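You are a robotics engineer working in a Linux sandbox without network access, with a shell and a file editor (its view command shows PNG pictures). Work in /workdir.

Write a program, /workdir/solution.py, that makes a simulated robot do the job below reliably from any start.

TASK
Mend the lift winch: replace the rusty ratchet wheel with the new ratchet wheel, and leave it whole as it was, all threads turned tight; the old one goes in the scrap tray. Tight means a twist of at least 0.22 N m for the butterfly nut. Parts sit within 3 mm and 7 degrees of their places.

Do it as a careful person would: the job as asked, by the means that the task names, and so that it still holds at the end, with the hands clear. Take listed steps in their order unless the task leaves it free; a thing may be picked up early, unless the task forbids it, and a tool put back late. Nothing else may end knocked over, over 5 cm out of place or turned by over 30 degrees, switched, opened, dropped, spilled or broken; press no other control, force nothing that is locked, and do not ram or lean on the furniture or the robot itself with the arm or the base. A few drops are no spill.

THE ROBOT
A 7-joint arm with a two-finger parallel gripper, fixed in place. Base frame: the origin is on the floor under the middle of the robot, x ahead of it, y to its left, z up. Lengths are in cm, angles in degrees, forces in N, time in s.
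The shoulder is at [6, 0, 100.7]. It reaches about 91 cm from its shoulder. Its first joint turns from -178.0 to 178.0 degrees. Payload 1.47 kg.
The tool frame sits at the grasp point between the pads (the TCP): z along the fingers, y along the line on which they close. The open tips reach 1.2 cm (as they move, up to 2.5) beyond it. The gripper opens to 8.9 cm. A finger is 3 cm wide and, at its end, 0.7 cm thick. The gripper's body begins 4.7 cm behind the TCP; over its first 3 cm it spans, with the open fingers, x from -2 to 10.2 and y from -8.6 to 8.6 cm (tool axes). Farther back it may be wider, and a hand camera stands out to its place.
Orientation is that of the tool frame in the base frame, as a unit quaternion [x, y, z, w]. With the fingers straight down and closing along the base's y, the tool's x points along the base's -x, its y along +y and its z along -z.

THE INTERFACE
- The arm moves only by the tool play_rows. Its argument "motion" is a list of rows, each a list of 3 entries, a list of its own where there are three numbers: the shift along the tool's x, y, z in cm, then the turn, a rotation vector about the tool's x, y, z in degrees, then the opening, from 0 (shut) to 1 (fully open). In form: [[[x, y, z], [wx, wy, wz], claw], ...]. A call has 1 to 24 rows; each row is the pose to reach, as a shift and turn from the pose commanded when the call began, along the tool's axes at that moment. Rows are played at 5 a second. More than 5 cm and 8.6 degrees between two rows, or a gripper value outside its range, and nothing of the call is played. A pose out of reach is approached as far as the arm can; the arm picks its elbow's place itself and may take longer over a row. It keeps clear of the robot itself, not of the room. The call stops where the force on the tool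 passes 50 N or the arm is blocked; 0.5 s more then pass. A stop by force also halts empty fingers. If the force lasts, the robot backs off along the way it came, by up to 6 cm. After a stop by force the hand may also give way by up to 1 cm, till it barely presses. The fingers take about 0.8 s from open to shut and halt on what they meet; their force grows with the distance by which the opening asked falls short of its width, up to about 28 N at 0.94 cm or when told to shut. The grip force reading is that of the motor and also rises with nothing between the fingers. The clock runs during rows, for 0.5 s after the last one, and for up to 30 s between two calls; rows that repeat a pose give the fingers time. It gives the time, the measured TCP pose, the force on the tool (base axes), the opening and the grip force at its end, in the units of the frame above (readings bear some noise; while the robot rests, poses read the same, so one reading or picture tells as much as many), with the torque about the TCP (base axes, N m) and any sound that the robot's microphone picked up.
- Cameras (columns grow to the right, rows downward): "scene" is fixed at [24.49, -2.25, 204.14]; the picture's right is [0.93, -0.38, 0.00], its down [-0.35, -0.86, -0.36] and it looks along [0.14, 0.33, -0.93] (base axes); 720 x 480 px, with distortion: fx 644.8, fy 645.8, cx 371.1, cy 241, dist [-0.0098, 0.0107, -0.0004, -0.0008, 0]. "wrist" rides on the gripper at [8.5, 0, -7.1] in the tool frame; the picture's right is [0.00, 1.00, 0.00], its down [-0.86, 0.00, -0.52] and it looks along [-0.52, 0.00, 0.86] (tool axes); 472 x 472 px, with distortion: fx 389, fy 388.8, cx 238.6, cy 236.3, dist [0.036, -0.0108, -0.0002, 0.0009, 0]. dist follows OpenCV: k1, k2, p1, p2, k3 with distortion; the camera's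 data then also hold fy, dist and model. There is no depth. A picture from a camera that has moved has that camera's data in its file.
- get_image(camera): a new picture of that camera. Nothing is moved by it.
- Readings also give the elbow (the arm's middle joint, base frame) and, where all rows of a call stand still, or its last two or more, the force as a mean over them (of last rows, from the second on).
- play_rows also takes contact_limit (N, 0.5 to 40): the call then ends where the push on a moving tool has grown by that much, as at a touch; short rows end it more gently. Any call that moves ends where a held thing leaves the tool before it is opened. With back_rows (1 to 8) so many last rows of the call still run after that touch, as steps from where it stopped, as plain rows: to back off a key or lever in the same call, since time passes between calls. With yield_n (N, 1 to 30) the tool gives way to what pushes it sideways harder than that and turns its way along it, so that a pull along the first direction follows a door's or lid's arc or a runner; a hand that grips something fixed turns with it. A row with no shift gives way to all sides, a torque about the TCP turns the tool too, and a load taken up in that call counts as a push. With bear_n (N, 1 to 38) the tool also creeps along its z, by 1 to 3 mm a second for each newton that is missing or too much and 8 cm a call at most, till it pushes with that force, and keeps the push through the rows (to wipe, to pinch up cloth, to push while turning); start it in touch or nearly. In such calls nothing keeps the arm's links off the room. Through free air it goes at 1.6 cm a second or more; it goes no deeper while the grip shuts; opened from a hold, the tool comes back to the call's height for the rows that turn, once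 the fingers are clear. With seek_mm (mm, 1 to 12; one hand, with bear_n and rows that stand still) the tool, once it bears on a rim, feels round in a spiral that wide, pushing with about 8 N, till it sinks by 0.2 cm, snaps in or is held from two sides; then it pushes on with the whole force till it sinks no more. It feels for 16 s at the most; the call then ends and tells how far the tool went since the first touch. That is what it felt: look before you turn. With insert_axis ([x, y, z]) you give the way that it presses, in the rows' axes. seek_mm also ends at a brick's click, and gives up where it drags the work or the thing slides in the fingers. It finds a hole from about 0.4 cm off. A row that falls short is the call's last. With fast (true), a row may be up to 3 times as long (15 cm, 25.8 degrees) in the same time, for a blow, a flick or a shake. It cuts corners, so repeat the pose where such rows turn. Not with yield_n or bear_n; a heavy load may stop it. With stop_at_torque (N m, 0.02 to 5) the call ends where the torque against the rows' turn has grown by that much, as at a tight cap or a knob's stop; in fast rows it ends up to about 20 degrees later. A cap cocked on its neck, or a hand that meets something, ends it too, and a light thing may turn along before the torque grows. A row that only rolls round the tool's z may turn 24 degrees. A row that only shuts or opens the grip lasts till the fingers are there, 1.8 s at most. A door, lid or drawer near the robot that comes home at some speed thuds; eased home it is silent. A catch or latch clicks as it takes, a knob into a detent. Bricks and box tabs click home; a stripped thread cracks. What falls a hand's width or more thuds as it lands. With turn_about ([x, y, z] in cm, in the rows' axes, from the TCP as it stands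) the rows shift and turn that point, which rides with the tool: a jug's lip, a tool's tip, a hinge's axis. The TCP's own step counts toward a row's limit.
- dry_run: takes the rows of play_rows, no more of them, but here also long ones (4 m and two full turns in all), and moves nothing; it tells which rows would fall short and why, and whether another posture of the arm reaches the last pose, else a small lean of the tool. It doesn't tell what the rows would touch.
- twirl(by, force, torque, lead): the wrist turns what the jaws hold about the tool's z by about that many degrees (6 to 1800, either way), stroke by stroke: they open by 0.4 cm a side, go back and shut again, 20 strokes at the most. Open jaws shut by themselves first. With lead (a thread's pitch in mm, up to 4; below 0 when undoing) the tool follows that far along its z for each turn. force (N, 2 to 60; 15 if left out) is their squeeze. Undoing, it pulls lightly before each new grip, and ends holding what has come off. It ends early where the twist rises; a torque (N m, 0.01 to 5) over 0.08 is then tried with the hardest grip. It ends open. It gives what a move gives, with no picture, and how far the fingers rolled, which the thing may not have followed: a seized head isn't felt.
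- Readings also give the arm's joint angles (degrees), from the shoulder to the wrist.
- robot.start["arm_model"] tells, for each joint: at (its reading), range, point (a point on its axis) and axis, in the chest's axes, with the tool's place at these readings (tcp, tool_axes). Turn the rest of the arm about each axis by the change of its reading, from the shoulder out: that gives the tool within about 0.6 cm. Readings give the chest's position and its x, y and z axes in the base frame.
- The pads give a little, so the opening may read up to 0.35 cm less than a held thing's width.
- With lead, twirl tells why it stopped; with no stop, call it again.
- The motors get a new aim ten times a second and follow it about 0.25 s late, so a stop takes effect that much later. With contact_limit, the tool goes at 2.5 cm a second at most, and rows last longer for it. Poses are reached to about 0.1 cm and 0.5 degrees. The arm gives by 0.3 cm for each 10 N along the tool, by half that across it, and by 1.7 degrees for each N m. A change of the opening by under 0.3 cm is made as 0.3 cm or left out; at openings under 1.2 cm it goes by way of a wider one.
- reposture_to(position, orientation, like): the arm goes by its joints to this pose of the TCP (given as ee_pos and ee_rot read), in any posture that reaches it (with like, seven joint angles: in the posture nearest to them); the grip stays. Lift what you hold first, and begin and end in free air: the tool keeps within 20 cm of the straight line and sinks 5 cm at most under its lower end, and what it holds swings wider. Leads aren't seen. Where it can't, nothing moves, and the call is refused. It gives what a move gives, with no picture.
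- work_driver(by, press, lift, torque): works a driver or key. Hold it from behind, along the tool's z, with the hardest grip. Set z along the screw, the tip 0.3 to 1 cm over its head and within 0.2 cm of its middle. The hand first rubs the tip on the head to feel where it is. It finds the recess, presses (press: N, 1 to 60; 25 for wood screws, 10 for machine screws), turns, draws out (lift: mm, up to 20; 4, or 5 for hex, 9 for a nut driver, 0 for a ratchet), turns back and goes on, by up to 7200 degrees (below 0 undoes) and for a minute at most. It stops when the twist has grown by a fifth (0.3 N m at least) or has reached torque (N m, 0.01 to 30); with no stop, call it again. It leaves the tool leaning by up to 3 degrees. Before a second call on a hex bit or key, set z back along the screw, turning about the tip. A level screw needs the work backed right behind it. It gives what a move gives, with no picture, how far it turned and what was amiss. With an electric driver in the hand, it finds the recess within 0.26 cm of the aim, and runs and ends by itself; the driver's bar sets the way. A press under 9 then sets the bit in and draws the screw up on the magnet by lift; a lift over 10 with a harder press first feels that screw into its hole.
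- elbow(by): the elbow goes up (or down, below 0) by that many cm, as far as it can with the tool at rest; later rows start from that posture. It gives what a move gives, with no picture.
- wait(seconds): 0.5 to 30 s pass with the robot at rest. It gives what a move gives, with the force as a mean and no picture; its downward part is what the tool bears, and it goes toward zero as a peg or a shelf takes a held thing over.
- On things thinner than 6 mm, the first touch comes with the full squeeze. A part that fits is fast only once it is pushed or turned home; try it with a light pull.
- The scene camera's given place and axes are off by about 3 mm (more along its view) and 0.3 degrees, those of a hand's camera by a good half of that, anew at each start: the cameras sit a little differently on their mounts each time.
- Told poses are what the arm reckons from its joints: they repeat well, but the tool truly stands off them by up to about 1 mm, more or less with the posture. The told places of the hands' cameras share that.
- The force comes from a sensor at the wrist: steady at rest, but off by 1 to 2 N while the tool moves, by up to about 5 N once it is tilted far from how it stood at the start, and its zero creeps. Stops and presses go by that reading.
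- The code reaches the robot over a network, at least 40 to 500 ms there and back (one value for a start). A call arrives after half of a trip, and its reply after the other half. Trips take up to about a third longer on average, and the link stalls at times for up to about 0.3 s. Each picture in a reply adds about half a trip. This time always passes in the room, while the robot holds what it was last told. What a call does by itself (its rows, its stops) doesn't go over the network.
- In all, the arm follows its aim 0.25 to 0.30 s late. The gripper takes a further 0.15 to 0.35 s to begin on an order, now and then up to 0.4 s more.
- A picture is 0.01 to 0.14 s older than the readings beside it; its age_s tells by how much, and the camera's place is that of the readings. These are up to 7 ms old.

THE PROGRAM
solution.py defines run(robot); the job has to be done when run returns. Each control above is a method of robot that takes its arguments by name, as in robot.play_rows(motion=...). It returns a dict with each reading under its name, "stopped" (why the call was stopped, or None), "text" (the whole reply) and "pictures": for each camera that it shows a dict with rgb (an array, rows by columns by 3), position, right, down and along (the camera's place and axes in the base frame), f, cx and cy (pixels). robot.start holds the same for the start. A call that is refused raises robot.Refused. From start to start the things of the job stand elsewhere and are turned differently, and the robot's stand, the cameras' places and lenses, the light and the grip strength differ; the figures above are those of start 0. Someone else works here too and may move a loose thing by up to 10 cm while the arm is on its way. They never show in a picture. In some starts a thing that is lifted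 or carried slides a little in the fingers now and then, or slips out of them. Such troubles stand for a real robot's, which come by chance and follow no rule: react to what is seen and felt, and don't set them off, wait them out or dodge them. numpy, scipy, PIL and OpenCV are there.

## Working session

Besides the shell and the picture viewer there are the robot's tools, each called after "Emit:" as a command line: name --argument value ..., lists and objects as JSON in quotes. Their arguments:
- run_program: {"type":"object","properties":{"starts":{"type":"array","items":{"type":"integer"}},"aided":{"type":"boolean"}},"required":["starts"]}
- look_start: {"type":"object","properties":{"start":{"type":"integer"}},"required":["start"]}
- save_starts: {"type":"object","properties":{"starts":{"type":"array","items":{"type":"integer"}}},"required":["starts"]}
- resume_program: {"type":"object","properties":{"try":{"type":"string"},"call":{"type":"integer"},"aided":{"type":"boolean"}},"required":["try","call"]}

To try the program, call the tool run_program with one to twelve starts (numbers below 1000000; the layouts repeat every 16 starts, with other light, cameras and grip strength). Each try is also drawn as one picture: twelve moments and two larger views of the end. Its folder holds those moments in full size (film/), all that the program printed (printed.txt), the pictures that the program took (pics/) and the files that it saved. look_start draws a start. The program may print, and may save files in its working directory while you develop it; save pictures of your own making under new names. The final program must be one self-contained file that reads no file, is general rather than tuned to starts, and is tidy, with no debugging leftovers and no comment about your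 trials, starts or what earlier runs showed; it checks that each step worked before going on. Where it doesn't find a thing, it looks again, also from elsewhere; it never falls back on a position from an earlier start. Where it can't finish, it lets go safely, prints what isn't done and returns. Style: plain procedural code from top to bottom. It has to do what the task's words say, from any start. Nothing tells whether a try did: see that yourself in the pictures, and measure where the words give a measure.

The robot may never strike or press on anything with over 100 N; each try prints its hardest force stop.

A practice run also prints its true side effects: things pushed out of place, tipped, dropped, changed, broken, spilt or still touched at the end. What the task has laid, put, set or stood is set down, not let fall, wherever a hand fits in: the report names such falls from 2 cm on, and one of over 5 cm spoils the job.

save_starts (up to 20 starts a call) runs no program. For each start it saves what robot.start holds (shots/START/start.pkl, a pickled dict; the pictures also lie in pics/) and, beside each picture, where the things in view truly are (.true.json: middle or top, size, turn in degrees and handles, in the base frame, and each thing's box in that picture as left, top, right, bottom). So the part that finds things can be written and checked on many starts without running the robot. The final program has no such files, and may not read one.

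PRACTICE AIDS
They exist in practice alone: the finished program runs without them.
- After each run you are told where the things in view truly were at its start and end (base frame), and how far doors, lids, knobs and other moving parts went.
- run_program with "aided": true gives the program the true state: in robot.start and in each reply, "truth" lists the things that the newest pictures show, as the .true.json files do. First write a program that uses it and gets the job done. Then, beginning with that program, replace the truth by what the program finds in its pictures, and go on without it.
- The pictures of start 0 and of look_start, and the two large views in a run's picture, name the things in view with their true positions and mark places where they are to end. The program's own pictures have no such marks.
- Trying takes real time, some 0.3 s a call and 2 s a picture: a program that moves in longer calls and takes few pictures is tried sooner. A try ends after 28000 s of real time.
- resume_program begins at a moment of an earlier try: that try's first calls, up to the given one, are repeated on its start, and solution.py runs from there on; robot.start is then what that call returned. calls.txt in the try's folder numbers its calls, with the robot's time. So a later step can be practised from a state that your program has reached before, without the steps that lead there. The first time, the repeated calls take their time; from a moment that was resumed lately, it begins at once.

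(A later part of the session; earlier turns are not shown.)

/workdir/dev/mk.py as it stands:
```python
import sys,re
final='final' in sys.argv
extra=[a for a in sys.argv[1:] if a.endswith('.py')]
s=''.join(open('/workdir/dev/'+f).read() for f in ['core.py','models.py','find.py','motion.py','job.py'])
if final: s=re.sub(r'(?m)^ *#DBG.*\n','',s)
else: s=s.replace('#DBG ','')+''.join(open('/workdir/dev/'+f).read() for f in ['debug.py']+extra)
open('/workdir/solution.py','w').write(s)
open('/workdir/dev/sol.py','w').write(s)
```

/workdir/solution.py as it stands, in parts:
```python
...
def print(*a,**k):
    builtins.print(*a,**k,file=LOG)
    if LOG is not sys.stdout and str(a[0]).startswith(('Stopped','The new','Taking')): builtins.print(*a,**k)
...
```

Emit:
run_program --starts '[96,97,98,99,100,101,102,103,104,105,106,108]' --aided false

```text
start 96: the program ran to its end; ended at 741 s after 364 calls; force stops 0; side effects: none; picture: runs/020_start96/film.png
truly, at the start (base frame, cm): new ratchet wheel middle [24.9, 45.4, 75.1], turned 178.0 degrees; ratchet guard middle [38.6, 39.2, 78.9], turned -45.0 degrees; winch crank middle [34.2, 43.6, 83.4], turned -45.0 degrees; butterfly nut middle [40.7, 37.0, 80.9], turned -45.0 degrees; butterfly nut middle [37.5, 40.3, 83.9], turned -45.0 degrees; scrap top [55.9, 24.7, 74.4], turned -45.0 degrees
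truly, at the end (base frame, cm): ratchet guard middle [38.6, 39.2, 78.9], turned -45.0 degrees; winch crank middle [34.3, 43.7, 83.4], turned -47.0 degrees; butterfly nut middle [40.7, 37.0, 80.9], turned -94.0 degrees; butterfly nut middle [37.5, 40.3, 83.9], turned -74.0 degrees; rusty ratchet wheel middle [55.9, 24.7, 75.5], turned -75.0 degrees; scrap top [55.9, 24.7, 74.4], turned -45.0 degrees; leaflet middle [56.3, 62.0, 87.3], turned -55.0 degrees; scrap tray middle [55.9, 24.7, 75.4], turned -45.0 degrees
The new wheel is in, the rusty one is in the tray, and both nuts are tight.

start 97: the program ran to its end; ended at 786 s after 346 calls; force stops 0; side effects: none; picture: runs/020_start97/film.png
truly, at the start (base frame, cm): new ratchet wheel middle [33.5, 52.5, 75.1], turned -9.0 degrees; ratchet guard middle [49.2, 35.6, 78.9], turned -45.0 degrees; winch crank middle [44.8, 40.1, 83.4], turned -45.0 degrees; butterfly nut middle [51.3, 33.5, 80.9], turned -45.0 degrees; butterfly nut middle [48.1, 36.8, 83.9], turned -45.0 degrees; scrap top [66.5, 21.2, 74.4], turned -45.0 degrees
truly, at the end (base frame, cm): ratchet guard middle [49.2, 35.6, 78.9], turned -45.0 degrees; winch crank middle [44.9, 40.1, 83.4], turned -47.0 degrees; butterfly nut middle [51.3, 33.5, 80.9], turned 75.0 degrees; butterfly nut middle [48.1, 36.8, 83.9], turned 111.0 degrees; rusty ratchet wheel middle [66.6, 21.2, 75.5], turned -75.0 degrees; scrap top [66.5, 21.2, 74.4], turned -45.0 degrees; leaflet middle [75.2, 41.9, 87.3], turned -36.0 degrees; scrap tray middle [66.5, 21.2, 75.4], turned -45.0 degrees
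The new wheel is in, the rusty one is in the tray, and both nuts are tight.

start 98: the program ran to its end; ended at 771 s after 369 calls; force stops 0; side effects: none; picture: runs/020_start98/film.png
truly, at the start (base frame, cm): new ratchet wheel middle [26.8, 48.9, 75.1], turned -24.0 degrees; ratchet guard middle [38.6, 32.1, 78.9], turned -45.0 degrees; winch crank middle [34.2, 36.5, 83.4], turned -45.0 degrees; butterfly nut middle [40.7, 30.0, 80.9], turned -45.0 degrees; butterfly nut middle [37.5, 33.2, 83.9], turned -45.0 degrees; scrap top [55.9, 17.7, 74.4], turned -45.0 degrees; scrap tray middle [55.9, 17.7, 75.4], turned -45.0 degrees
truly, at the end (base frame, cm): ratchet guard middle [38.7, 32.0, 78.9], turned -45.0 degrees; winch crank middle [34.3, 36.6, 83.4], turned -47.0 degrees; butterfly nut middle [40.7, 30.0, 80.9], turned 84.0 degrees; butterfly nut middle [37.5, 33.2, 83.9], turned 116.0 degrees; rusty ratchet wheel middle [55.8, 17.6, 75.5], turned -75.0 degrees; scrap top [55.9, 17.7, 74.4], turned -45.0 degrees; scrap tray middle [55.9, 17.7, 75.4], turned -45.0 degrees; leaflet middle [62.1, 52.8, 87.3], turned -41.0 degrees
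The new wheel is in, the rusty one is in the tray, and both nuts are tight.

start 99: the program ran to its end; ended at 700 s after 326 calls; force stops 0; side effects: none; picture: runs/020_start99/film.png
truly, at the start (base frame, cm): new ratchet wheel middle [23.0, 50.4, 75.1], turned 164.0 degrees; ratchet guard middle [38.6, 39.2, 78.9], turned -45.0 degrees; winch crank middle [34.2, 43.6, 83.4], turned -45.0 degrees; butterfly nut middle [40.7, 37.1, 80.9], turned -45.0 degrees; butterfly nut middle [37.5, 40.3, 83.9], turned -45.0 degrees; scrap top [55.9, 24.7, 74.4], turned -45.0 degrees; leaflet middle [62.9, 55.1, 87.3], turned -43.0 degrees; scrap tray middle [55.9, 24.7, 75.4], turned -45.0 degrees
truly, at the end (base frame, cm): ratchet guard middle [38.6, 39.2, 78.9], turned -45.0 degrees; winch crank middle [34.3, 43.7, 83.4], turned -47.0 degrees; butterfly nut middle [40.7, 37.1, 80.9], turned -88.0 degrees; butterfly nut middle [37.5, 40.3, 83.9], turned 122.0 degrees; rusty ratchet wheel middle [55.7, 24.9, 75.5], turned -75.0 degrees; scrap top [55.9, 24.7, 74.4], turned -45.0 degrees; leaflet middle [62.9, 55.1, 87.3], turned -43.0 degrees; scrap tray middle [55.9, 24.7, 75.4], turned -45.0 degrees
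The new wheel is in, the rusty one is in the tray, and both nuts are tight.

start 100: the program ran to its end; ended at 767 s after 349 calls; force stops 0; side effects: none; picture: runs/020_start100/film.png
truly, at the start (base frame, cm): new ratchet wheel middle [41.9, 49.6, 75.1], turned -177.0 degrees; ratchet guard middle [45.7, 32.1, 78.9], turned -45.0 degrees; winch crank middle [41.3, 36.5, 83.4], turned -45.0 degrees; butterfly nut middle [47.8, 30.0, 80.9], turned -45.0 degrees; butterfly nut middle [44.6, 33.2, 83.9], turned -45.0 degrees; rusty ratchet wheel middle [44.6, 33.2, 79.1], turned -45.0 degrees; scrap top [62.9, 17.7, 74.4], turned -45.0 degrees; scrap tray middle [62.9, 17.7, 75.4], turned -45.0 degrees
truly, at the end (base frame, cm): new ratchet wheel middle [44.6, 33.2, 79.1], turned 132.0 degrees; ratchet guard middle [45.7, 32.0, 78.9], turned -45.0 degrees; winch crank middle [41.4, 36.6, 83.4], turned -47.0 degrees; butterfly nut middle [47.8, 30.0, 80.9], turned 80.0 degrees; butterfly nut middle [44.6, 33.2, 83.9], turned 110.0 degrees; rusty ratchet wheel middle [63.1, 17.6, 75.5], turned -91.0 degrees; scrap top [62.9, 17.7, 74.4], turned -45.0 degrees; leaflet middle [71.0, 43.6, 87.3], turned -48.0 degrees; scrap tray middle [62.9, 17.7, 75.4], turned -45.0 degrees
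The new wheel is in, the rusty one is in the tray, and both nuts are tight.

start 101: the program ran to its end; ended at 892 s after 360 calls; force stops 0; side effects: none; picture: runs/020_start101/film.png
truly, at the start (base frame, cm): new ratchet wheel middle [25.3, 40.5, 75.1], turned 78.0 degrees; ratchet guard middle [42.1, 28.6, 78.9], turned -45.0 degrees; winch crank middle [37.7, 33.0, 83.4], turned -45.0 degrees; butterfly nut middle [44.3, 26.4, 80.9], turned -45.0 degrees; butterfly nut middle [41.0, 29.7, 83.9], turned -45.0 degrees; scrap top [59.4, 14.1, 74.4], turned -45.0 degrees
truly, at the end (base frame, cm): ratchet guard middle [42.1, 28.6, 78.9], turned -45.0 degrees; winch crank middle [37.8, 33.1, 83.4], turned -47.0 degrees; butterfly nut middle [44.3, 26.4, 80.9], turned 62.0 degrees; butterfly nut middle [41.0, 29.7, 83.9], turned 110.0 degrees; rusty ratchet wheel middle [59.4, 14.1, 75.5], turned -75.0 degrees; scrap top [59.4, 14.1, 74.4], turned -45.0 degrees; leaflet middle [71.2, 36.1, 87.3], turned -48.0 degrees; scrap tray middle [59.4, 14.1, 75.4], turned -45.0 degrees
The new wheel is in, the rusty one is in the tray, and both nuts are tight.

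start 102: the program ran to its end; ended at 754 s after 355 calls; force stops 0; side effects: none; picture: runs/020_start102/film.png
truly, at the start (base frame, cm): new ratchet wheel middle [66.3, -17.6, 75.1], turned -78.0 degrees; ratchet guard middle [35.7, -35.1, 78.9], turned -135.0 degrees; winch crank middle [40.1, -30.6, 83.4], turned -135.0 degrees; butterfly nut middle [33.5, -37.2, 80.9], turned -135.0 degrees; butterfly nut middle [36.8, -33.9, 83.9], turned -135.0 degrees; scrap top [21.2, -52.3, 74.4], turned -135.0 degrees
truly, at the end (base frame, cm): ratchet guard middle [35.6, -35.0, 78.9], turned -134.0 degrees; winch crank middle [40.1, -30.7, 83.4], turned -137.0 degrees; butterfly nut middle [33.5, -37.2, 80.9], turned -13.0 degrees; butterfly nut middle [36.8, -33.9, 83.9], turned 22.0 degrees; rusty ratchet wheel middle [21.2, -52.3, 75.5], turned 105.0 degrees; scrap top [21.2, -52.3, 74.4], turned -135.0 degrees; scrap tray middle [21.2, -52.3, 75.4], turned -135.0 degrees; leaflet middle [43.4, -69.7, 87.3], turned -128.0 degrees
The new wheel is in, the rusty one is in the tray, and both nuts are tight.

start 103: the program ran to its end; ended at 741 s after 333 calls; force stops 0; side effects: none; picture: runs/020_start103/film.png
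truly, at the start (base frame, cm): new ratchet wheel middle [54.0, 53.1, 75.1], turned 151.0 degrees; ratchet guard middle [49.2, 42.7, 78.9], turned -45.0 degrees; winch crank middle [44.8, 47.1, 83.4], turned -45.0 degrees; butterfly nut middle [51.3, 40.6, 80.9], turned -45.0 degrees; butterfly nut middle [48.1, 43.8, 83.9], turned -45.0 degrees; scrap top [66.5, 28.3, 74.4], turned -45.0 degrees
truly, at the end (base frame, cm): ratchet guard middle [49.2, 42.7, 78.9], turned -45.0 degrees; winch crank middle [44.9, 47.2, 83.4], turned -47.0 degrees; butterfly nut middle [51.3, 40.6, 80.9], turned 70.0 degrees; butterfly nut middle [48.1, 43.8, 83.9], turned -64.0 degrees; rusty ratchet wheel middle [66.6, 28.3, 75.5], turned -75.0 degrees; scrap tray middle [66.5, 28.3, 75.4], turned -45.0 degrees; leaflet middle [75.6, 59.2, 87.3], turned -55.0 degrees
The new wheel is in, the rusty one is in the tray, and both nuts are tight.

start 104: the program ran to its end; ended at 732 s after 332 calls; force stops 0; side effects: none; picture: runs/020_start104/film.png
truly, at the start (base frame, cm): new ratchet wheel middle [40.7, 45.3, 75.1], turned 134.0 degrees; ratchet guard middle [52.8, 39.2, 78.9], turned -45.0 degrees; winch crank middle [48.3, 43.6, 83.4], turned -45.0 degrees; butterfly nut middle [54.9, 37.0, 80.9], turned -45.0 degrees; butterfly nut middle [51.6, 40.3, 83.9], turned -45.0 degrees; scrap top [70.0, 24.7, 74.4], turned -45.0 degrees
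truly, at the end (base frame, cm): ratchet guard middle [52.8, 39.2, 78.9], turned -45.0 degrees; winch crank middle [48.4, 43.7, 83.4], turned -47.0 degrees; butterfly nut middle [54.9, 37.0, 80.9], turned -125.0 degrees; butterfly nut middle [51.6, 40.3, 83.9], turned 111.0 degrees; rusty ratchet wheel middle [70.0, 24.6, 75.5], turned -75.0 degrees; scrap top [70.0, 24.7, 74.4], turned -45.0 degrees; leaflet middle [75.5, 49.1, 87.3], turned -32.0 degrees; scrap tray middle [70.0, 24.7, 75.4], turned -45.0 degrees
The new wheel is in, the rusty one is in the tray, and both nuts are tight.

start 105: the program ran to its end; ended at 740 s after 352 calls; force stops 0; side effects: none; picture: runs/020_start105/film.png
truly, at the start (base frame, cm): new ratchet wheel middle [52.4, 44.2, 75.1], turned 89.0 degrees; ratchet guard middle [42.2, 42.7, 78.9], turned -45.0 degrees; winch crank middle [37.7, 47.1, 83.4], turned -45.0 degrees; butterfly nut middle [44.3, 40.6, 80.9], turned -45.0 degrees; butterfly nut middle [41.0, 43.8, 83.9], turned -45.0 degrees; scrap top [59.4, 28.3, 74.4], turned -45.0 degrees
truly, at the end (base frame, cm): ratchet guard middle [42.1, 42.7, 78.9], turned -45.0 degrees; winch crank middle [37.8, 47.2, 83.4], turned -47.0 degrees; butterfly nut middle [44.3, 40.6, 80.9], turned 90.0 degrees; butterfly nut middle [41.0, 43.8, 83.9], turned 121.0 degrees; rusty ratchet wheel middle [59.4, 28.2, 75.5], turned -60.0 degrees; scrap top [59.4, 28.3, 74.4], turned -45.0 degrees; leaflet middle [57.9, 66.3, 87.3], turned -38.0 degrees; scrap tray middle [59.4, 28.3, 75.4], turned -45.0 degrees
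The new wheel is in, the rusty one is in the tray, and both nuts are tight.

start 106: the program ran to its end; ended at 830 s after 358 calls; force stops 0; side effects: none; picture: runs/020_start106/film.png
truly, at the start (base frame, cm): new ratchet wheel middle [62.6, 6.5, 75.1], turned 143.0 degrees; ratchet guard middle [60.0, -9.6, 78.9], turned -90.0 degrees; winch crank middle [60.0, -3.3, 83.4], turned -90.0 degrees; butterfly nut middle [60.0, -12.6, 80.9], turned -90.0 degrees; butterfly nut middle [60.0, -8.0, 83.9], turned -90.0 degrees; scrap top [62.0, -32.0, 74.4], turned -90.0 degrees; scrap tray middle [62.0, -32.0, 75.4], turned -90.0 degrees
truly, at the end (base frame, cm): ratchet guard middle [60.0, -9.7, 78.9], turned -90.0 degrees; winch crank middle [60.1, -3.4, 83.4], turned -92.0 degrees; butterfly nut middle [60.0, -12.6, 80.9], turned 25.0 degrees; butterfly nut middle [60.0, -8.0, 83.9], turned 61.0 degrees; rusty ratchet wheel middle [62.0, -32.1, 75.5], turned -120.0 degrees; scrap top [62.0, -32.0, 74.4], turned -90.0 degrees; leaflet middle [82.7, -8.1, 87.3], turned -90.0 degrees; scrap tray middle [62.0, -32.0, 75.4], turned -90.0 degrees
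The new wheel is in, the rusty one is in the tray, and both nuts are tight.

start 108: the program ran to its end; ended at 802 s after 359 calls; force stops 0; side effects: none; picture: runs/020_start108/film.png
truly, at the start (base frame, cm): new ratchet wheel middle [29.7, 61.1, 75.1], turned -81.0 degrees; ratchet guard middle [49.2, 49.8, 78.9], turned -45.0 degrees; winch crank middle [44.8, 54.2, 83.4], turned -45.0 degrees; butterfly nut middle [51.3, 47.6, 80.9], turned -45.0 degrees; butterfly nut middle [48.1, 50.9, 83.9], turned -45.0 degrees; scrap top [66.5, 35.3, 74.4], turned -45.0 degrees
truly, at the end (base frame, cm): ratchet guard middle [49.3, 49.7, 78.9], turned -45.0 degrees; winch crank middle [44.9, 54.3, 83.4], turned -47.0 degrees; butterfly nut middle [51.3, 47.6, 80.9], turned 88.0 degrees; butterfly nut middle [48.1, 50.9, 83.9], turned -60.0 degrees; rusty ratchet wheel middle [66.4, 35.4, 75.5], turned -75.0 degrees; scrap top [66.5, 35.3, 74.4], turned -45.0 degrees; leaflet middle [70.4, 64.2, 87.3], turned -61.0 degrees; scrap tray middle [66.5, 35.3, 75.4], turned -45.0 degrees
The new wheel is in, the rusty one is in the tray, and both nuts are tight.
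```

```bash
cd /workdir/runs; for d in 020_*; do echo "== $d"; grep -h "Begin\|!!\|Taking" $d/log.txt | cut -c1-170; grep -c "^feel" $d/log.txt; grep "snug" $d/log.txt | sed 's/.*snug \([-0-9.]*\) [-0-9.]*; t=.*/\1/' | tr '\n' ' '; echo; done; cat 020_start101/printed.txt; ls 020_start101 | head -20
```

```text
== 020_start100
10
0.44 0.69 
== 020_start101
13
0.46 0.7 
== 020_start102
   !! 332.1 stopped in row 6: the held thing left the tool; the commanded pose is now the measured one
Beginning the step anew: the rusty wheel slipped out of the fingers.
5
0.5 0.58 
== 020_start103
6
0.46 0.54 
== 020_start104
6
0.44 0.53 
== 020_start105
Beginning the step anew: the fingers missed the crank's nut.
10
0.5 0.7 
== 020_start106
Beginning the step anew: the fingers missed the ratchet guard.
Beginning the step anew: the ratchet guard had to be stood up first.
5
0.54 0.47 
== 020_start108
16
0.49 0.34 
== 020_start96
15
0.47 0.52 
== 020_start97
9
0.49 0.43 
== 020_start98
Beginning the step anew: the fingers missed the crank's nut.
12
0.39 0.49 
== 020_start99
5
0.37 0.57 
The new wheel is in, the rusty one is in the tray, and both nuts are tight.
calls.txt
film
film.png
log.txt
map.png
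pics
plays.txt
printed.txt
solution.py
v01.jpg
v01.pkl
v02.jpg
v02.pkl
v03.jpg
v03.pkl
v04.jpg
v04.pkl
v05.jpg
v05.pkl
v06.jpg
```

View /workdir/runs/020_start101/film.png

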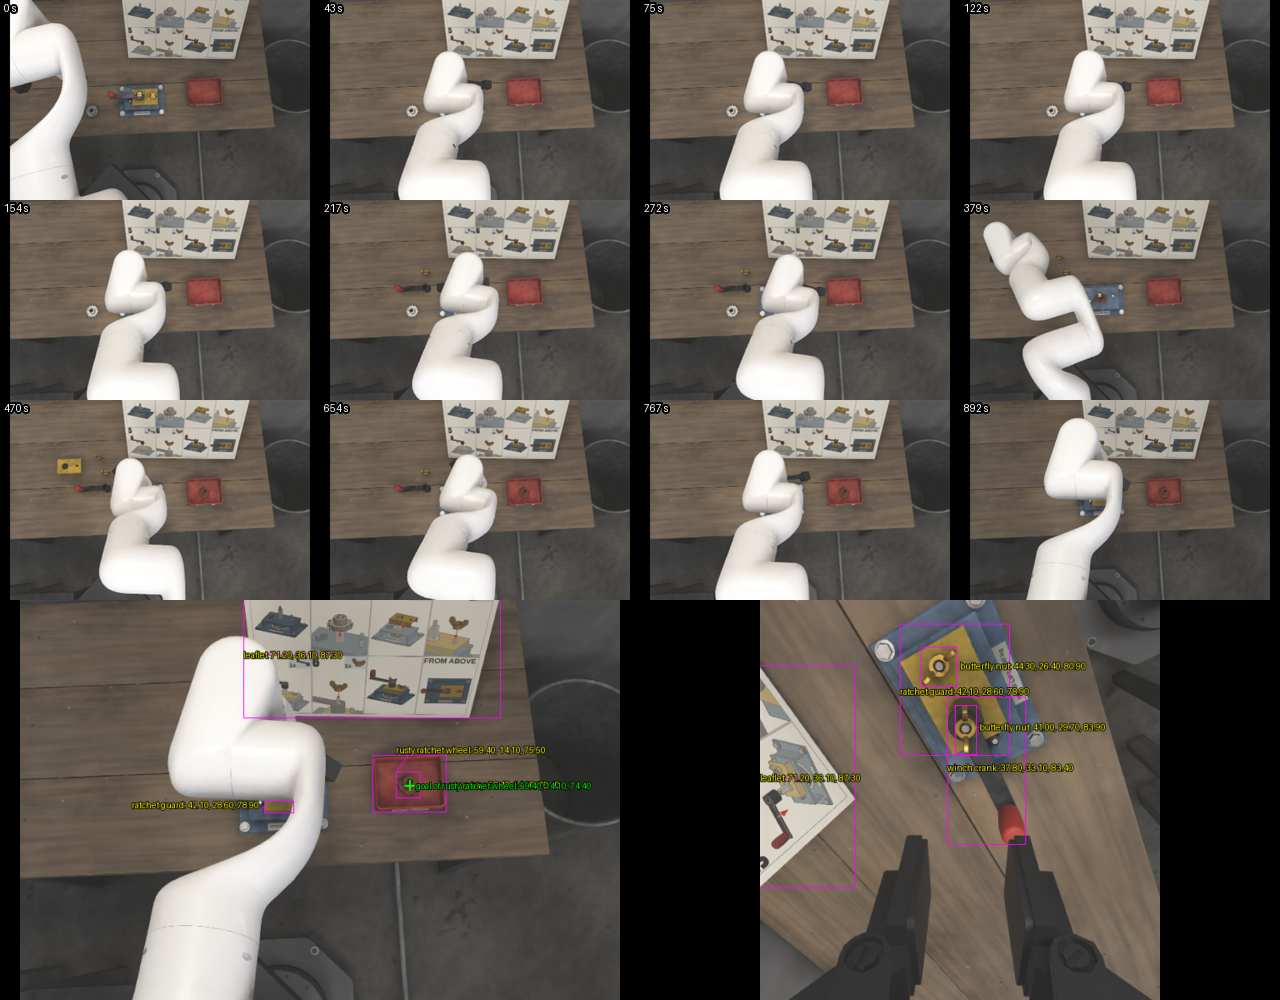

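```bash
cd /workdir/runs; for d in 020_*; do grep "snug" $d/log.txt | sed 's/; t=.*//; s/snug //g' | awk -F';' '{s=""; for(i=(NF>9?NF-9:1);i<=NF;i++) s=s";"$i; print NF, s}'; done; for s in 105 98 106; do echo == $s; grep -B7 -A14 "fingers missed" 020_start$s/log.txt | cut -c1-220; done
```

```text
15 ; 0.14 92.8; 0.21 91.2; 0.24 89.8; 0.28 88.4; 0.32 87.0; 0.22 85.5; 0.35 84.0; 0.35 82.5; 0.42 81.0; 0.44 79.6
17 ; 0.25 -59.0; 0.25 -60.2; 0.26 -61.6; 0.28 -63.5; 0.32 -65.0; 0.3 -66.2; 0.31 -67.8; 0.3 -69.4; 0.34 -70.8; 0.69 -71.6
16 ; 0.17 74.9; 0.18 73.6; 0.27 71.9; 0.3 70.5; 0.35 69.1; 0.36 67.6; 0.41 66.2; 0.43 64.9; 0.42 63.3; 0.46 61.8
17 ; 0.24 -58.6; 0.26 -59.7; 0.27 -61.3; 0.3 -62.8; 0.31 -64.4; 0.3 -65.6; 0.3 -67.2; 0.3 -68.7; 0.31 -70.2; 0.7 -71.2
16 ; 0.21 -0.1; 0.23 -1.7; 0.35 -3.2; 0.27 -4.5; 0.37 -6.0; 0.34 -7.6; 0.39 -9.1; 0.5 -10.4; 0.41 -11.9; 0.5 -13.4
16 ; 0.25 -146.6; 0.27 -148.0; 0.27 -149.1; 0.3 -150.8; 0.31 -152.5; 0.31 -153.7; 0.32 -155.4; 0.31 -156.7; 0.31 -158.5; 0.58 -159.2
13 ; 0.14 83.2; 0.24 81.7; 0.29 80.0; 0.23 78.6; 0.34 77.3; 0.35 75.8; 0.4 74.3; 0.38 73.0; 0.36 71.3; 0.46 69.9
16 ; 0.23 -52.2; 0.25 -53.5; 0.25 -55.1; 0.27 -56.6; 0.3 -58.0; 0.3 -59.5; 0.31 -61.0; 0.31 -62.5; 0.3 -64.0; 0.54 -65.3
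16 ; 0.23 67.8; 0.21 66.2; 0.22 64.5; 0.28 63.2; 0.24 61.7; 0.27 60.5; 0.29 58.8; 0.36 57.2; 0.42 56.2; 0.44 54.6
17 ; 0.24 -57.1; 0.26 -58.6; 0.27 -60.2; 0.29 -61.6; 0.31 -63.1; 0.32 -64.4; 0.31 -66.2; 0.32 -67.6; 0.33 -69.1; 0.53 -70.0
13 ; 0.24 102.3; 0.17 101.0; 0.19 99.1; 0.27 97.9; 0.34 96.3; 0.32 94.8; 0.38 93.5; 0.34 91.8; 0.4 90.5; 0.5 89.4
17 ; 0.17 -48.3; 0.27 -49.5; 0.27 -50.9; 0.28 -52.6; 0.31 -53.7; 0.32 -55.5; 0.32 -57.0; 0.31 -58.7; 0.34 -59.7; 0.7 -60.7
16 ; 0.19 38.1; 0.33 36.5; 0.28 34.9; 0.36 33.5; 0.3 32.3; 0.34 30.7; 0.45 29.1; 0.44 27.7; 0.47 26.2; 0.54 24.8
17 ; 0.22 -106.8; 0.23 -108.3; 0.24 -109.7; 0.27 -111.0; 0.3 -112.7; 0.31 -114.2; 0.31 -115.5; 0.3 -117.1; 0.3 -118.5; 0.47 -119.7
13 ; 0.24 101.6; 0.24 99.8; 0.28 98.4; 0.32 97.1; 0.27 95.6; 0.33 94.1; 0.38 92.6; 0.42 91.1; 0.42 89.7; 0.49 88.1
16 ; 0.23 -47.1; 0.25 -48.5; 0.27 -50.1; 0.29 -51.6; 0.3 -53.2; 0.31 -54.4; 0.31 -56.0; 0.31 -57.4; 0.31 -58.9; 0.34 -60.4
16 ; 0.23 98.8; 0.28 97.2; 0.37 95.6; 0.38 94.5; 0.43 92.8; 0.4 91.5; 0.38 90.1; 0.43 88.5; 0.43 87.2; 0.47 85.8
16 ; 0.23 118.2; 0.25 116.7; 0.27 115.2; 0.29 113.5; 0.3 112.3; 0.31 110.6; 0.31 109.0; 0.31 107.6; 0.31 106.1; 0.52 105.0
18 ; 0.21 87.9; 0.29 86.0; 0.23 84.9; 0.31 83.4; 0.38 81.8; 0.45 80.6; 0.49 79.1; 0.44 77.5; 0.45 76.0; 0.49 74.6
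16 ; 0.23 -56.1; 0.24 -57.5; 0.25 -59.1; 0.28 -60.7; 0.29 -61.8; 0.29 -63.5; 0.31 -64.8; 0.31 -66.6; 0.32 -68.1; 0.43 -69.6
15 ; 0.18 96.5; 0.15 95.2; 0.28 93.8; 0.28 92.3; 0.22 90.6; 0.35 89.2; 0.38 87.9; 0.35 86.6; 0.41 85.1; 0.39 83.4
16 ; 0.23 -51.6; 0.24 -53.0; 0.26 -54.5; 0.27 -56.0; 0.29 -57.6; 0.31 -58.8; 0.31 -60.3; 0.31 -61.8; 0.31 -63.5; 0.49 -64.7
14 ; 0.18 105.1; 0.15 103.6; 0.15 101.9; 0.27 100.6; 0.3 99.0; 0.33 97.5; 0.27 96.2; 0.4 94.8; 0.39 93.3; 0.37 91.8
16 ; 0.23 -46.3; 0.25 -47.9; 0.27 -49.2; 0.29 -51.0; 0.31 -52.3; 0.31 -53.7; 0.33 -55.2; 0.33 -56.8; 0.32 -58.3; 0.57 -59.3
== 105
feel crank 0 [0. 0. 0.] 0.01 err [0.02 0.02] t=580.3 p=[38.26,46.57,84.0] yaw=135.4 F=[-0.2,0.4,-2.0] T=[-0.08,-0.05,0.0] op=1.75 j=[51,26,5,103,-2,50,-79] 
   [v26] t=582.7
seated crank [-0.06 -0.02  0.15] ypr [ 0.1  0.1 -0.2] 0.8 
===== install crank's nut 582.7
   [v27] t=585.4
close crank's nut 0 [23.02 57.5  74.04] ypr [141.8   0.    0. ] 0.88 
no grip crank's nut False t=590.2 p=[22.98,57.44,77.74] yaw=142.4 F=[-0.2,0.6,0.3] T=[-0.09,-0.02,0.01] op=0.0 j=[65,38,10,96,-8,46,-64]
Beginning the step anew: the fingers missed the crank's nut.
   [v28] t=596.6
hunt crank's nut [47.07 34.9  74.04] ypr [106.4   0.    0. ] 0.0 
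   [v29] t=600.6
hunt crank's nut [15.55 60.03 74.04] ypr [135.9   0.    0. ] 0.91 
   [v30] t=604.5
hunt crank's nut [15.57 60.06 74.04] ypr [-44.6   0.    0. ] 0.91 
askew crank's nut [15.58 60.01 74.04] ypr [136.6   2.1  -0.2] 0.9 
   [v31] t=611.0
close crank's nut 0 [15.57 60.11 74.04] ypr [135.4   0.    0. ] 0.9 
draw crank's nut t=616.9 p=[15.56,60.08,77.7] yaw=-44.0 F=[-0.2,0.4,0.7] T=[-0.04,-0.06,0.01] op=0.42 j=[92,41,-14,92,12,48,118]
   [v32] t=625.0
feel crank's nut 0 [0. 0. 0.] 0.03 err [-0.01  0.05] t=631.9 p=[40.99,43.86,87.28] yaw=121.8 F=[-0.3,0.8,0.5] T=[-0.13,-0.06,0.01] op=0.42 j=[42,23,11,103,-6,55,-67] 
takes True 0.02 t=636.5 p=[41.07,43.81,87.22] yaw=-18.2 F=[0.1,-0.6,-0.4] T=[-0.15,-0.07,-0.02] op=0.42 j=[58,23,-8,103,4,54,67] 
wings crank's nut 0.76 [41.01 43.8 ] t=643.3 p=[41.06,43.82,87.35] yaw=161.9 F=[-1.3,-1.3,0.3] T=[-0.13,-0.05,0.0] op=0.42 j=[35,24,18,103,-9,55,-105]
== 98
feel crank 3 [-0.07  0.07  0.  ] 0.04 err [ 0.01 -0.06] t=607.0 p=[34.6,36.03,83.9] yaw=135.1 F=[0.4,0.1,-2.2] T=[-0.02,0.04,-0.01] op=1.76 j=[47,9,5,129,0,42,-83] 
   [v26] t=609.5
seated crank [-0.05 -0.04  0.13] ypr [ 0.1 -0.2 -0. ] 0.74 
===== install crank's nut 609.5
   [v27] t=612.1
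close crank's nut 0 [34.87 49.9  74.01] ypr [136.8   0.    0. ] 0.88 
no grip crank's nut False t=616.8 p=[34.87,49.86,77.67] yaw=136.9 F=[0.2,0.1,0.6] T=[0.0,0.04,-0.01] op=0.0 j=[54,35,7,102,-6,44,-73]
Beginning the step anew: the fingers missed the crank's nut.
   [v28] t=623.5
hunt crank's nut [45.58 25.02 74.01] ypr [55.3  0.   0. ] 0.53 
   [v29] t=627.6
hunt crank's nut [35.4  57.86 74.01] ypr [-34.5   0.    0. ] 0.93 
   [v30] t=631.7
hunt crank's nut [35.37 57.86 74.01] ypr [145.   0.   0.] 0.87 
askew crank's nut [35.4  57.87 73.97] ypr [145.5   0.4  -0.6] 0.91 
   [v31] t=641.4
close crank's nut 0 [35.42 57.79 74.01] ypr [145.8   0.    0. ] 0.86 
draw crank's nut t=647.6 p=[35.46,57.71,77.72] yaw=-34.2 F=[0.4,0.1,0.6] T=[0.0,0.06,-0.01] op=0.4 j=[71,48,-12,79,11,54,91]
   [v32] t=655.3
feel crank's nut 0 [0. 0. 0.] 0.02 err [ 0.02 -0.01] t=662.5 p=[37.44,33.3,87.3] yaw=116.7 F=[0.2,0.0,0.6] T=[0.0,0.06,-0.01] op=0.4 j=[38,5,9,128,-1,47,-69] 
takes True 0.02 t=667.1 p=[37.5,33.22,87.24] yaw=-23.5 F=[0.4,-2.2,1.8] T=[0.01,0.01,0.03] op=0.4 j=[42,5,5,128,-1,47,71] 
wings crank's nut 0.76 [37.45 33.24] t=674.2 p=[37.47,33.24,87.32] yaw=156.8 F=[-0.1,-0.8,0.4] T=[0.0,0.05,0.0] op=0.4 j=[34,5,12,128,-1,48,-109]
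== 106
feel new wheel 0 [0. 0. 0.] 0.02 err [0.02 0.03] t=407.1 p=[60.05,-8.08,81.53] yaw=-75.5 F=[1.0,-0.8,-0.2] T=[0.14,0.15,0.0] op=2.42 j=[4,26,-14,109,8,46,61] 
   [v15] t=409.9
seated new wheel [0.08 0.03 0.02] ypr [0.1 0.7 0.4] 0.81 
===== install ratchet guard 409.9
   [v16] t=413.8
close ratchet guard 0 [68.27 25.37 74.  ] ypr [-179.8    0.     0. ] 0.99 
no grip ratchet guard False t=419.7 p=[66.68,25.37,76.44] yaw=0.2 F=[1.1,-0.6,0.3] T=[0.13,0.11,0.0] op=0.0 j=[19,51,5,76,-4,54,25]
Beginning the step anew: the fingers missed the ratchet guard.
   [v17] t=429.1
hunt ratchet guard [77.04 22.83 74.  ] ypr [-179.2    0.     0. ] 0.94 
   [v18] t=433.5
hunt ratchet guard [77.08 22.86 74.  ] ypr [-179.1    0.     0. ] 0.91 
   [v19] t=438.0
hunt ratchet guard [77.07 22.82 74.  ] ypr [-179.1    0.     0. ] 0.98 
askew ratchet guard [77.07 22.85 73.97] ypr [-179.3    0.4   -0.4] 0.94 
pinch ratchet guard [72.16 22.77 76.39] ypr [  0.7   0.  180. ] 5.81 in hand [3.28 0.   0.64] [0. 0.] -8 [-0.  0.  1.]
   [v20] t=450.7
close ratchet guard 0 [77.02 22.87 74.  ] ypr [-179.2    0.     0. ] 1.0 
draw ratchet guard t=459.4 p=[72.08,22.78,76.42] yaw=0.8 F=[-0.4,-0.9,0.6] T=[0.06,0.1,-0.01] op=5.81 j=[16,62,6,56,-5,62,20]
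   [v21] t=466.6
held ratchet guard was [4.92 0.   2.39] ypr [180.  -0. 180.] now [4.82 0.02 2.47] ypr [179.9   0.3 180. ] 0.89 
still free 20 0
```

```bash
cd /workdir/dev && python3 mk.py final && awk 'length>120{c++} END{print c}' ../solution.py && for f in core models find motion job; do awk -v f=$f 'length>120 && $0 !~ /#DBG/ {print f":"NR":"length": "$0}' $f.py; done; python3 -m pyflakes ../solution.py 2>&1 | head; python3 - <<'EOF'
import re
s=open('/workdir/solution.py').read()
for n in re.findall(r'(?m)^def (\w+)',s)+re.findall(r'(?m)^([A-Z_]+) =',s):
    c=len(re.findall(r'\b'+n+r'\b',s))
    if c<2: print('unused',n)
EOF
```

```text
40
models:7:125: DIRECTIONS = np.array([spin(137.5 * k * Z) @ [np.sqrt(1 - z * z), 0, z] for k, z in enumerate(np.linspace(-0.99, 0.99, 80))])
models:78:151:     when it stands on the table; twins: poses in which it looks nearly the same. A part also has its seat on the winch, the heights over it at which it
models:79:129:     enters and at which it is clear, its grips (tool poses) and its width in them, and pinches (middle, closing direction, width)
models:85:164:     facts = dict(frame=None, last_seen=None, mounted=False, fallen=False, dropped=False, regripped=False, threaded=False, round=False, pinches=[], twins=[]) | facts
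models:99:129:     pinches = [([0, 0, z], spin(angle * Z) @ X, width) for z, width in ((0.41, 4.8), (1.7, 2.38)) for angle in range(0, 180, 30)]
models:100:128:     return thing(name, wheel_shape(), [(colour, body)], 90, seat=pose([0, 0, 4]), entry=4.8, clear=6.0, grips=grips, width=2.33,
models:109:130:                  grips=[hand([1.6, 0, 2.45]), hand([1.6, 0, 2.45], 180)], width=5.81, pinches=pinches, twins=[pose(3.2 * X, 180)])
models:115:121:     pinches = [([-9.47, 0, 4.9], X, 2.24), ([-4.3, 0, 2.35], Y, 1.8), ([-4.3, 0, 2.35], Z, 0.42), ([0, 0, 1.2], X, 2.92)]
models:116:138:     return thing('crank', crank_shape(), [('red', handle), ('dark', steel)], 360, tip=-12.8, seat=pose([0, 0, 6.2]), entry=2.6, clear=3.8,
models:121:121:     body = np.vstack([level(circle(0, 0, 0.65, 6), 0.9), [[x, 0, abs(x) + 0.15] for x in (-1.6, -1.3, -1, 1, 1.3, 1.6)]])
models:122:138:     pinches = [([0, 0, 1.3], X, 3.68), ([0, 0, 1.04], Z, 2.08), ([0, 0, 0.53], Y, 1.66)] + [([x, 0, 1.55], Y, 0.4) for x in (-1.35, 1.35)]
find:43:125:     strength = np.clip((np.linalg.norm(grain, axis=2) ** 0.5 - 2) / 6, 0, 1) * (1 - 0.7 * cv2.dilate(lines, np.ones((5, 5))))
find:83:128:             blur = 0.4 * spread * view['focal'][0] / np.median(np.linalg.norm(frames[:, :3, 3] - view['camera'][:3, 3], axis=1))
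find:116:124:     grain, colour = np.mean([likeness(view, clues(view, thing, known), thing, frame[None]) for view in views], axis=0)[:, 0]
motion:62:123:         step = np.append((goal - last)[:3, 3], Rotation.from_matrix(goal[:3, :3] @ last[:3, :3].T).as_rotvec(degrees=True))
motion:158:126:             job.reading = job.robot.reposture_to(position=goal[:3, 3].tolist(), like=[bearing(goal), 20, 0, 100, 0, 60, turn],
motion:171:127:     jaws = [([-x, y0, -12], [x, y1, z]) for x, out, z in layers for y0, y1 in ((gap / 2, half + out), (-half - out, -gap / 2))]
motion:172:129:     return jaws + [([-2.2, -half, -12], [2.2, half, -4.6]), ([0, -2.6, -30], [10.8, 2.6, -4.6]), ([-7.5, -6, -40], [5, 6, -7.7])]
motion:196:121:     return min(np.linalg.norm(np.maximum(np.maximum(low - local, local - high), 0), axis=1).min() for low, high in boxes)
job:26:121:     return cv2.fillConvexPoly(out, cv2.convexHull(cv2.findNonZero(mask.astype(np.uint8))), 1) > 0 if mask.any() else mask
job:57:124:         goal = pose(SHOULDER) @ pose(yaw=np.clip(bearing(home) + swing, -100, 100) - bearing(home)) @ pose(-SHOULDER) @ home
job:166:125: TILTS = np.array([hand([0, 0, 0], 0, pitch) @ pose(roll=roll) for pitch in range(-65, 26, 5) for roll in range(-45, 46, 15)])
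job:191:156:             for swing, pitch, roll in lattice((0, -18, 18, -36, 36), (-45, -35, -25, -12, 0, 12, 25, 33), sorted({np.clip(-round(slope, -1), -40, 40), 0})):
job:199:131:                     bulge = np.abs(y[(np.abs(x) < 1.7) & (np.abs(y) < width / 2 + 3) & (z < tip + 0.1)]).max(initial=0) - width / 2
job:201:139:                         cost = (max(best_tilt(part, held, width)[2], 10) + 10 * abs(bulge) + 1.5 * abs(swing) + 0.1 * (180 - lean_of(tool))
job:216:128:         corners, boxes = at(tool, np.vstack([hand_corners(width), hand_corners(width + ROOM)])), hand_boxes(width + ROOM, width)
job:218:127:         if has_missed(job, tool) or clearance(points, tool, boxes) < 0.05 or hidden(corners, corners + 0.01 * Z, solids).any():
job:268:124:     return vetted(job, loose, search_upright([view], loose, places[unclaimed(job, loose, places)], FLAT, known(job, loose)))
job:275:131:     places = at(job.winch, np.vstack([CELLS[on_bench if z < loose.size else near_winch] + z * Z for z in np.arange(0.7, 14, 0.5)]))
job:277:122:     places = places[(np.sum([shows(view, colour, places) for view in views], axis=0) > 1) & unclaimed(job, loose, places)]
job:283:123:         refuted |= seen & (cv2.dilate(view['colours'][colour], np.ones((7, 7)))[indices(view, project(view, places))] == 0)
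job:288:125:     starts = [scattered(loose, places[some & ~refuted], turns, 16000) for some in (plain, ~plain)] + [np.array(guesses * 10)]
job:324:122:     return pose([*at(frame, thing.middle)[:2], job.winch[2, 3]]) @ resting(thing, pose(yaw=yaw_of(frame)) @ thing.upright)
job:457:127:     return [CELL * cv2.distanceTransform(mask.astype(np.uint8), cv2.DIST_L2, 5) for mask in (bare, filled(bare) & ~job.behind)]
job:499:138:     headings = yaw_of(job.aim) + np.array([0, 90, -90, 180]) if lean_of(tilt) > 150 else bearing(job.aim) + np.array([90, -90, 120, -120])
job:505:121:         costs = toil + 4 * rank - 5 * np.minimum(margin, 3.3) - 1.5 * np.minimum(margin, 5) - 3.5 * np.minimum(safety, 9)
job:526:122:     seen = in_frame(view, pixels) & (pixels[:, 1] < view['centre'][1] + 25) & ~hidden(cells, view['camera'][:3, 3], cover)
job:889:129:                           winch=None, base=base_shape(), tint=None, table=np.zeros(GRID, bool), card=np.zeros((0, 3)), misses=[],
job:890:123:                           crank_nut=make_nut("crank's nut", [0, 0, 8.8]), guard_nut=make_nut("guard's nut", [4.6, 0, 5.9]),
job:913:122:         print(f'Stopped: {why}. Not done: ' + ', '.join(f'{step.__name__} the {part.name}' for step, part in steps) + '.')
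python3.13: No module named pyflakes
```

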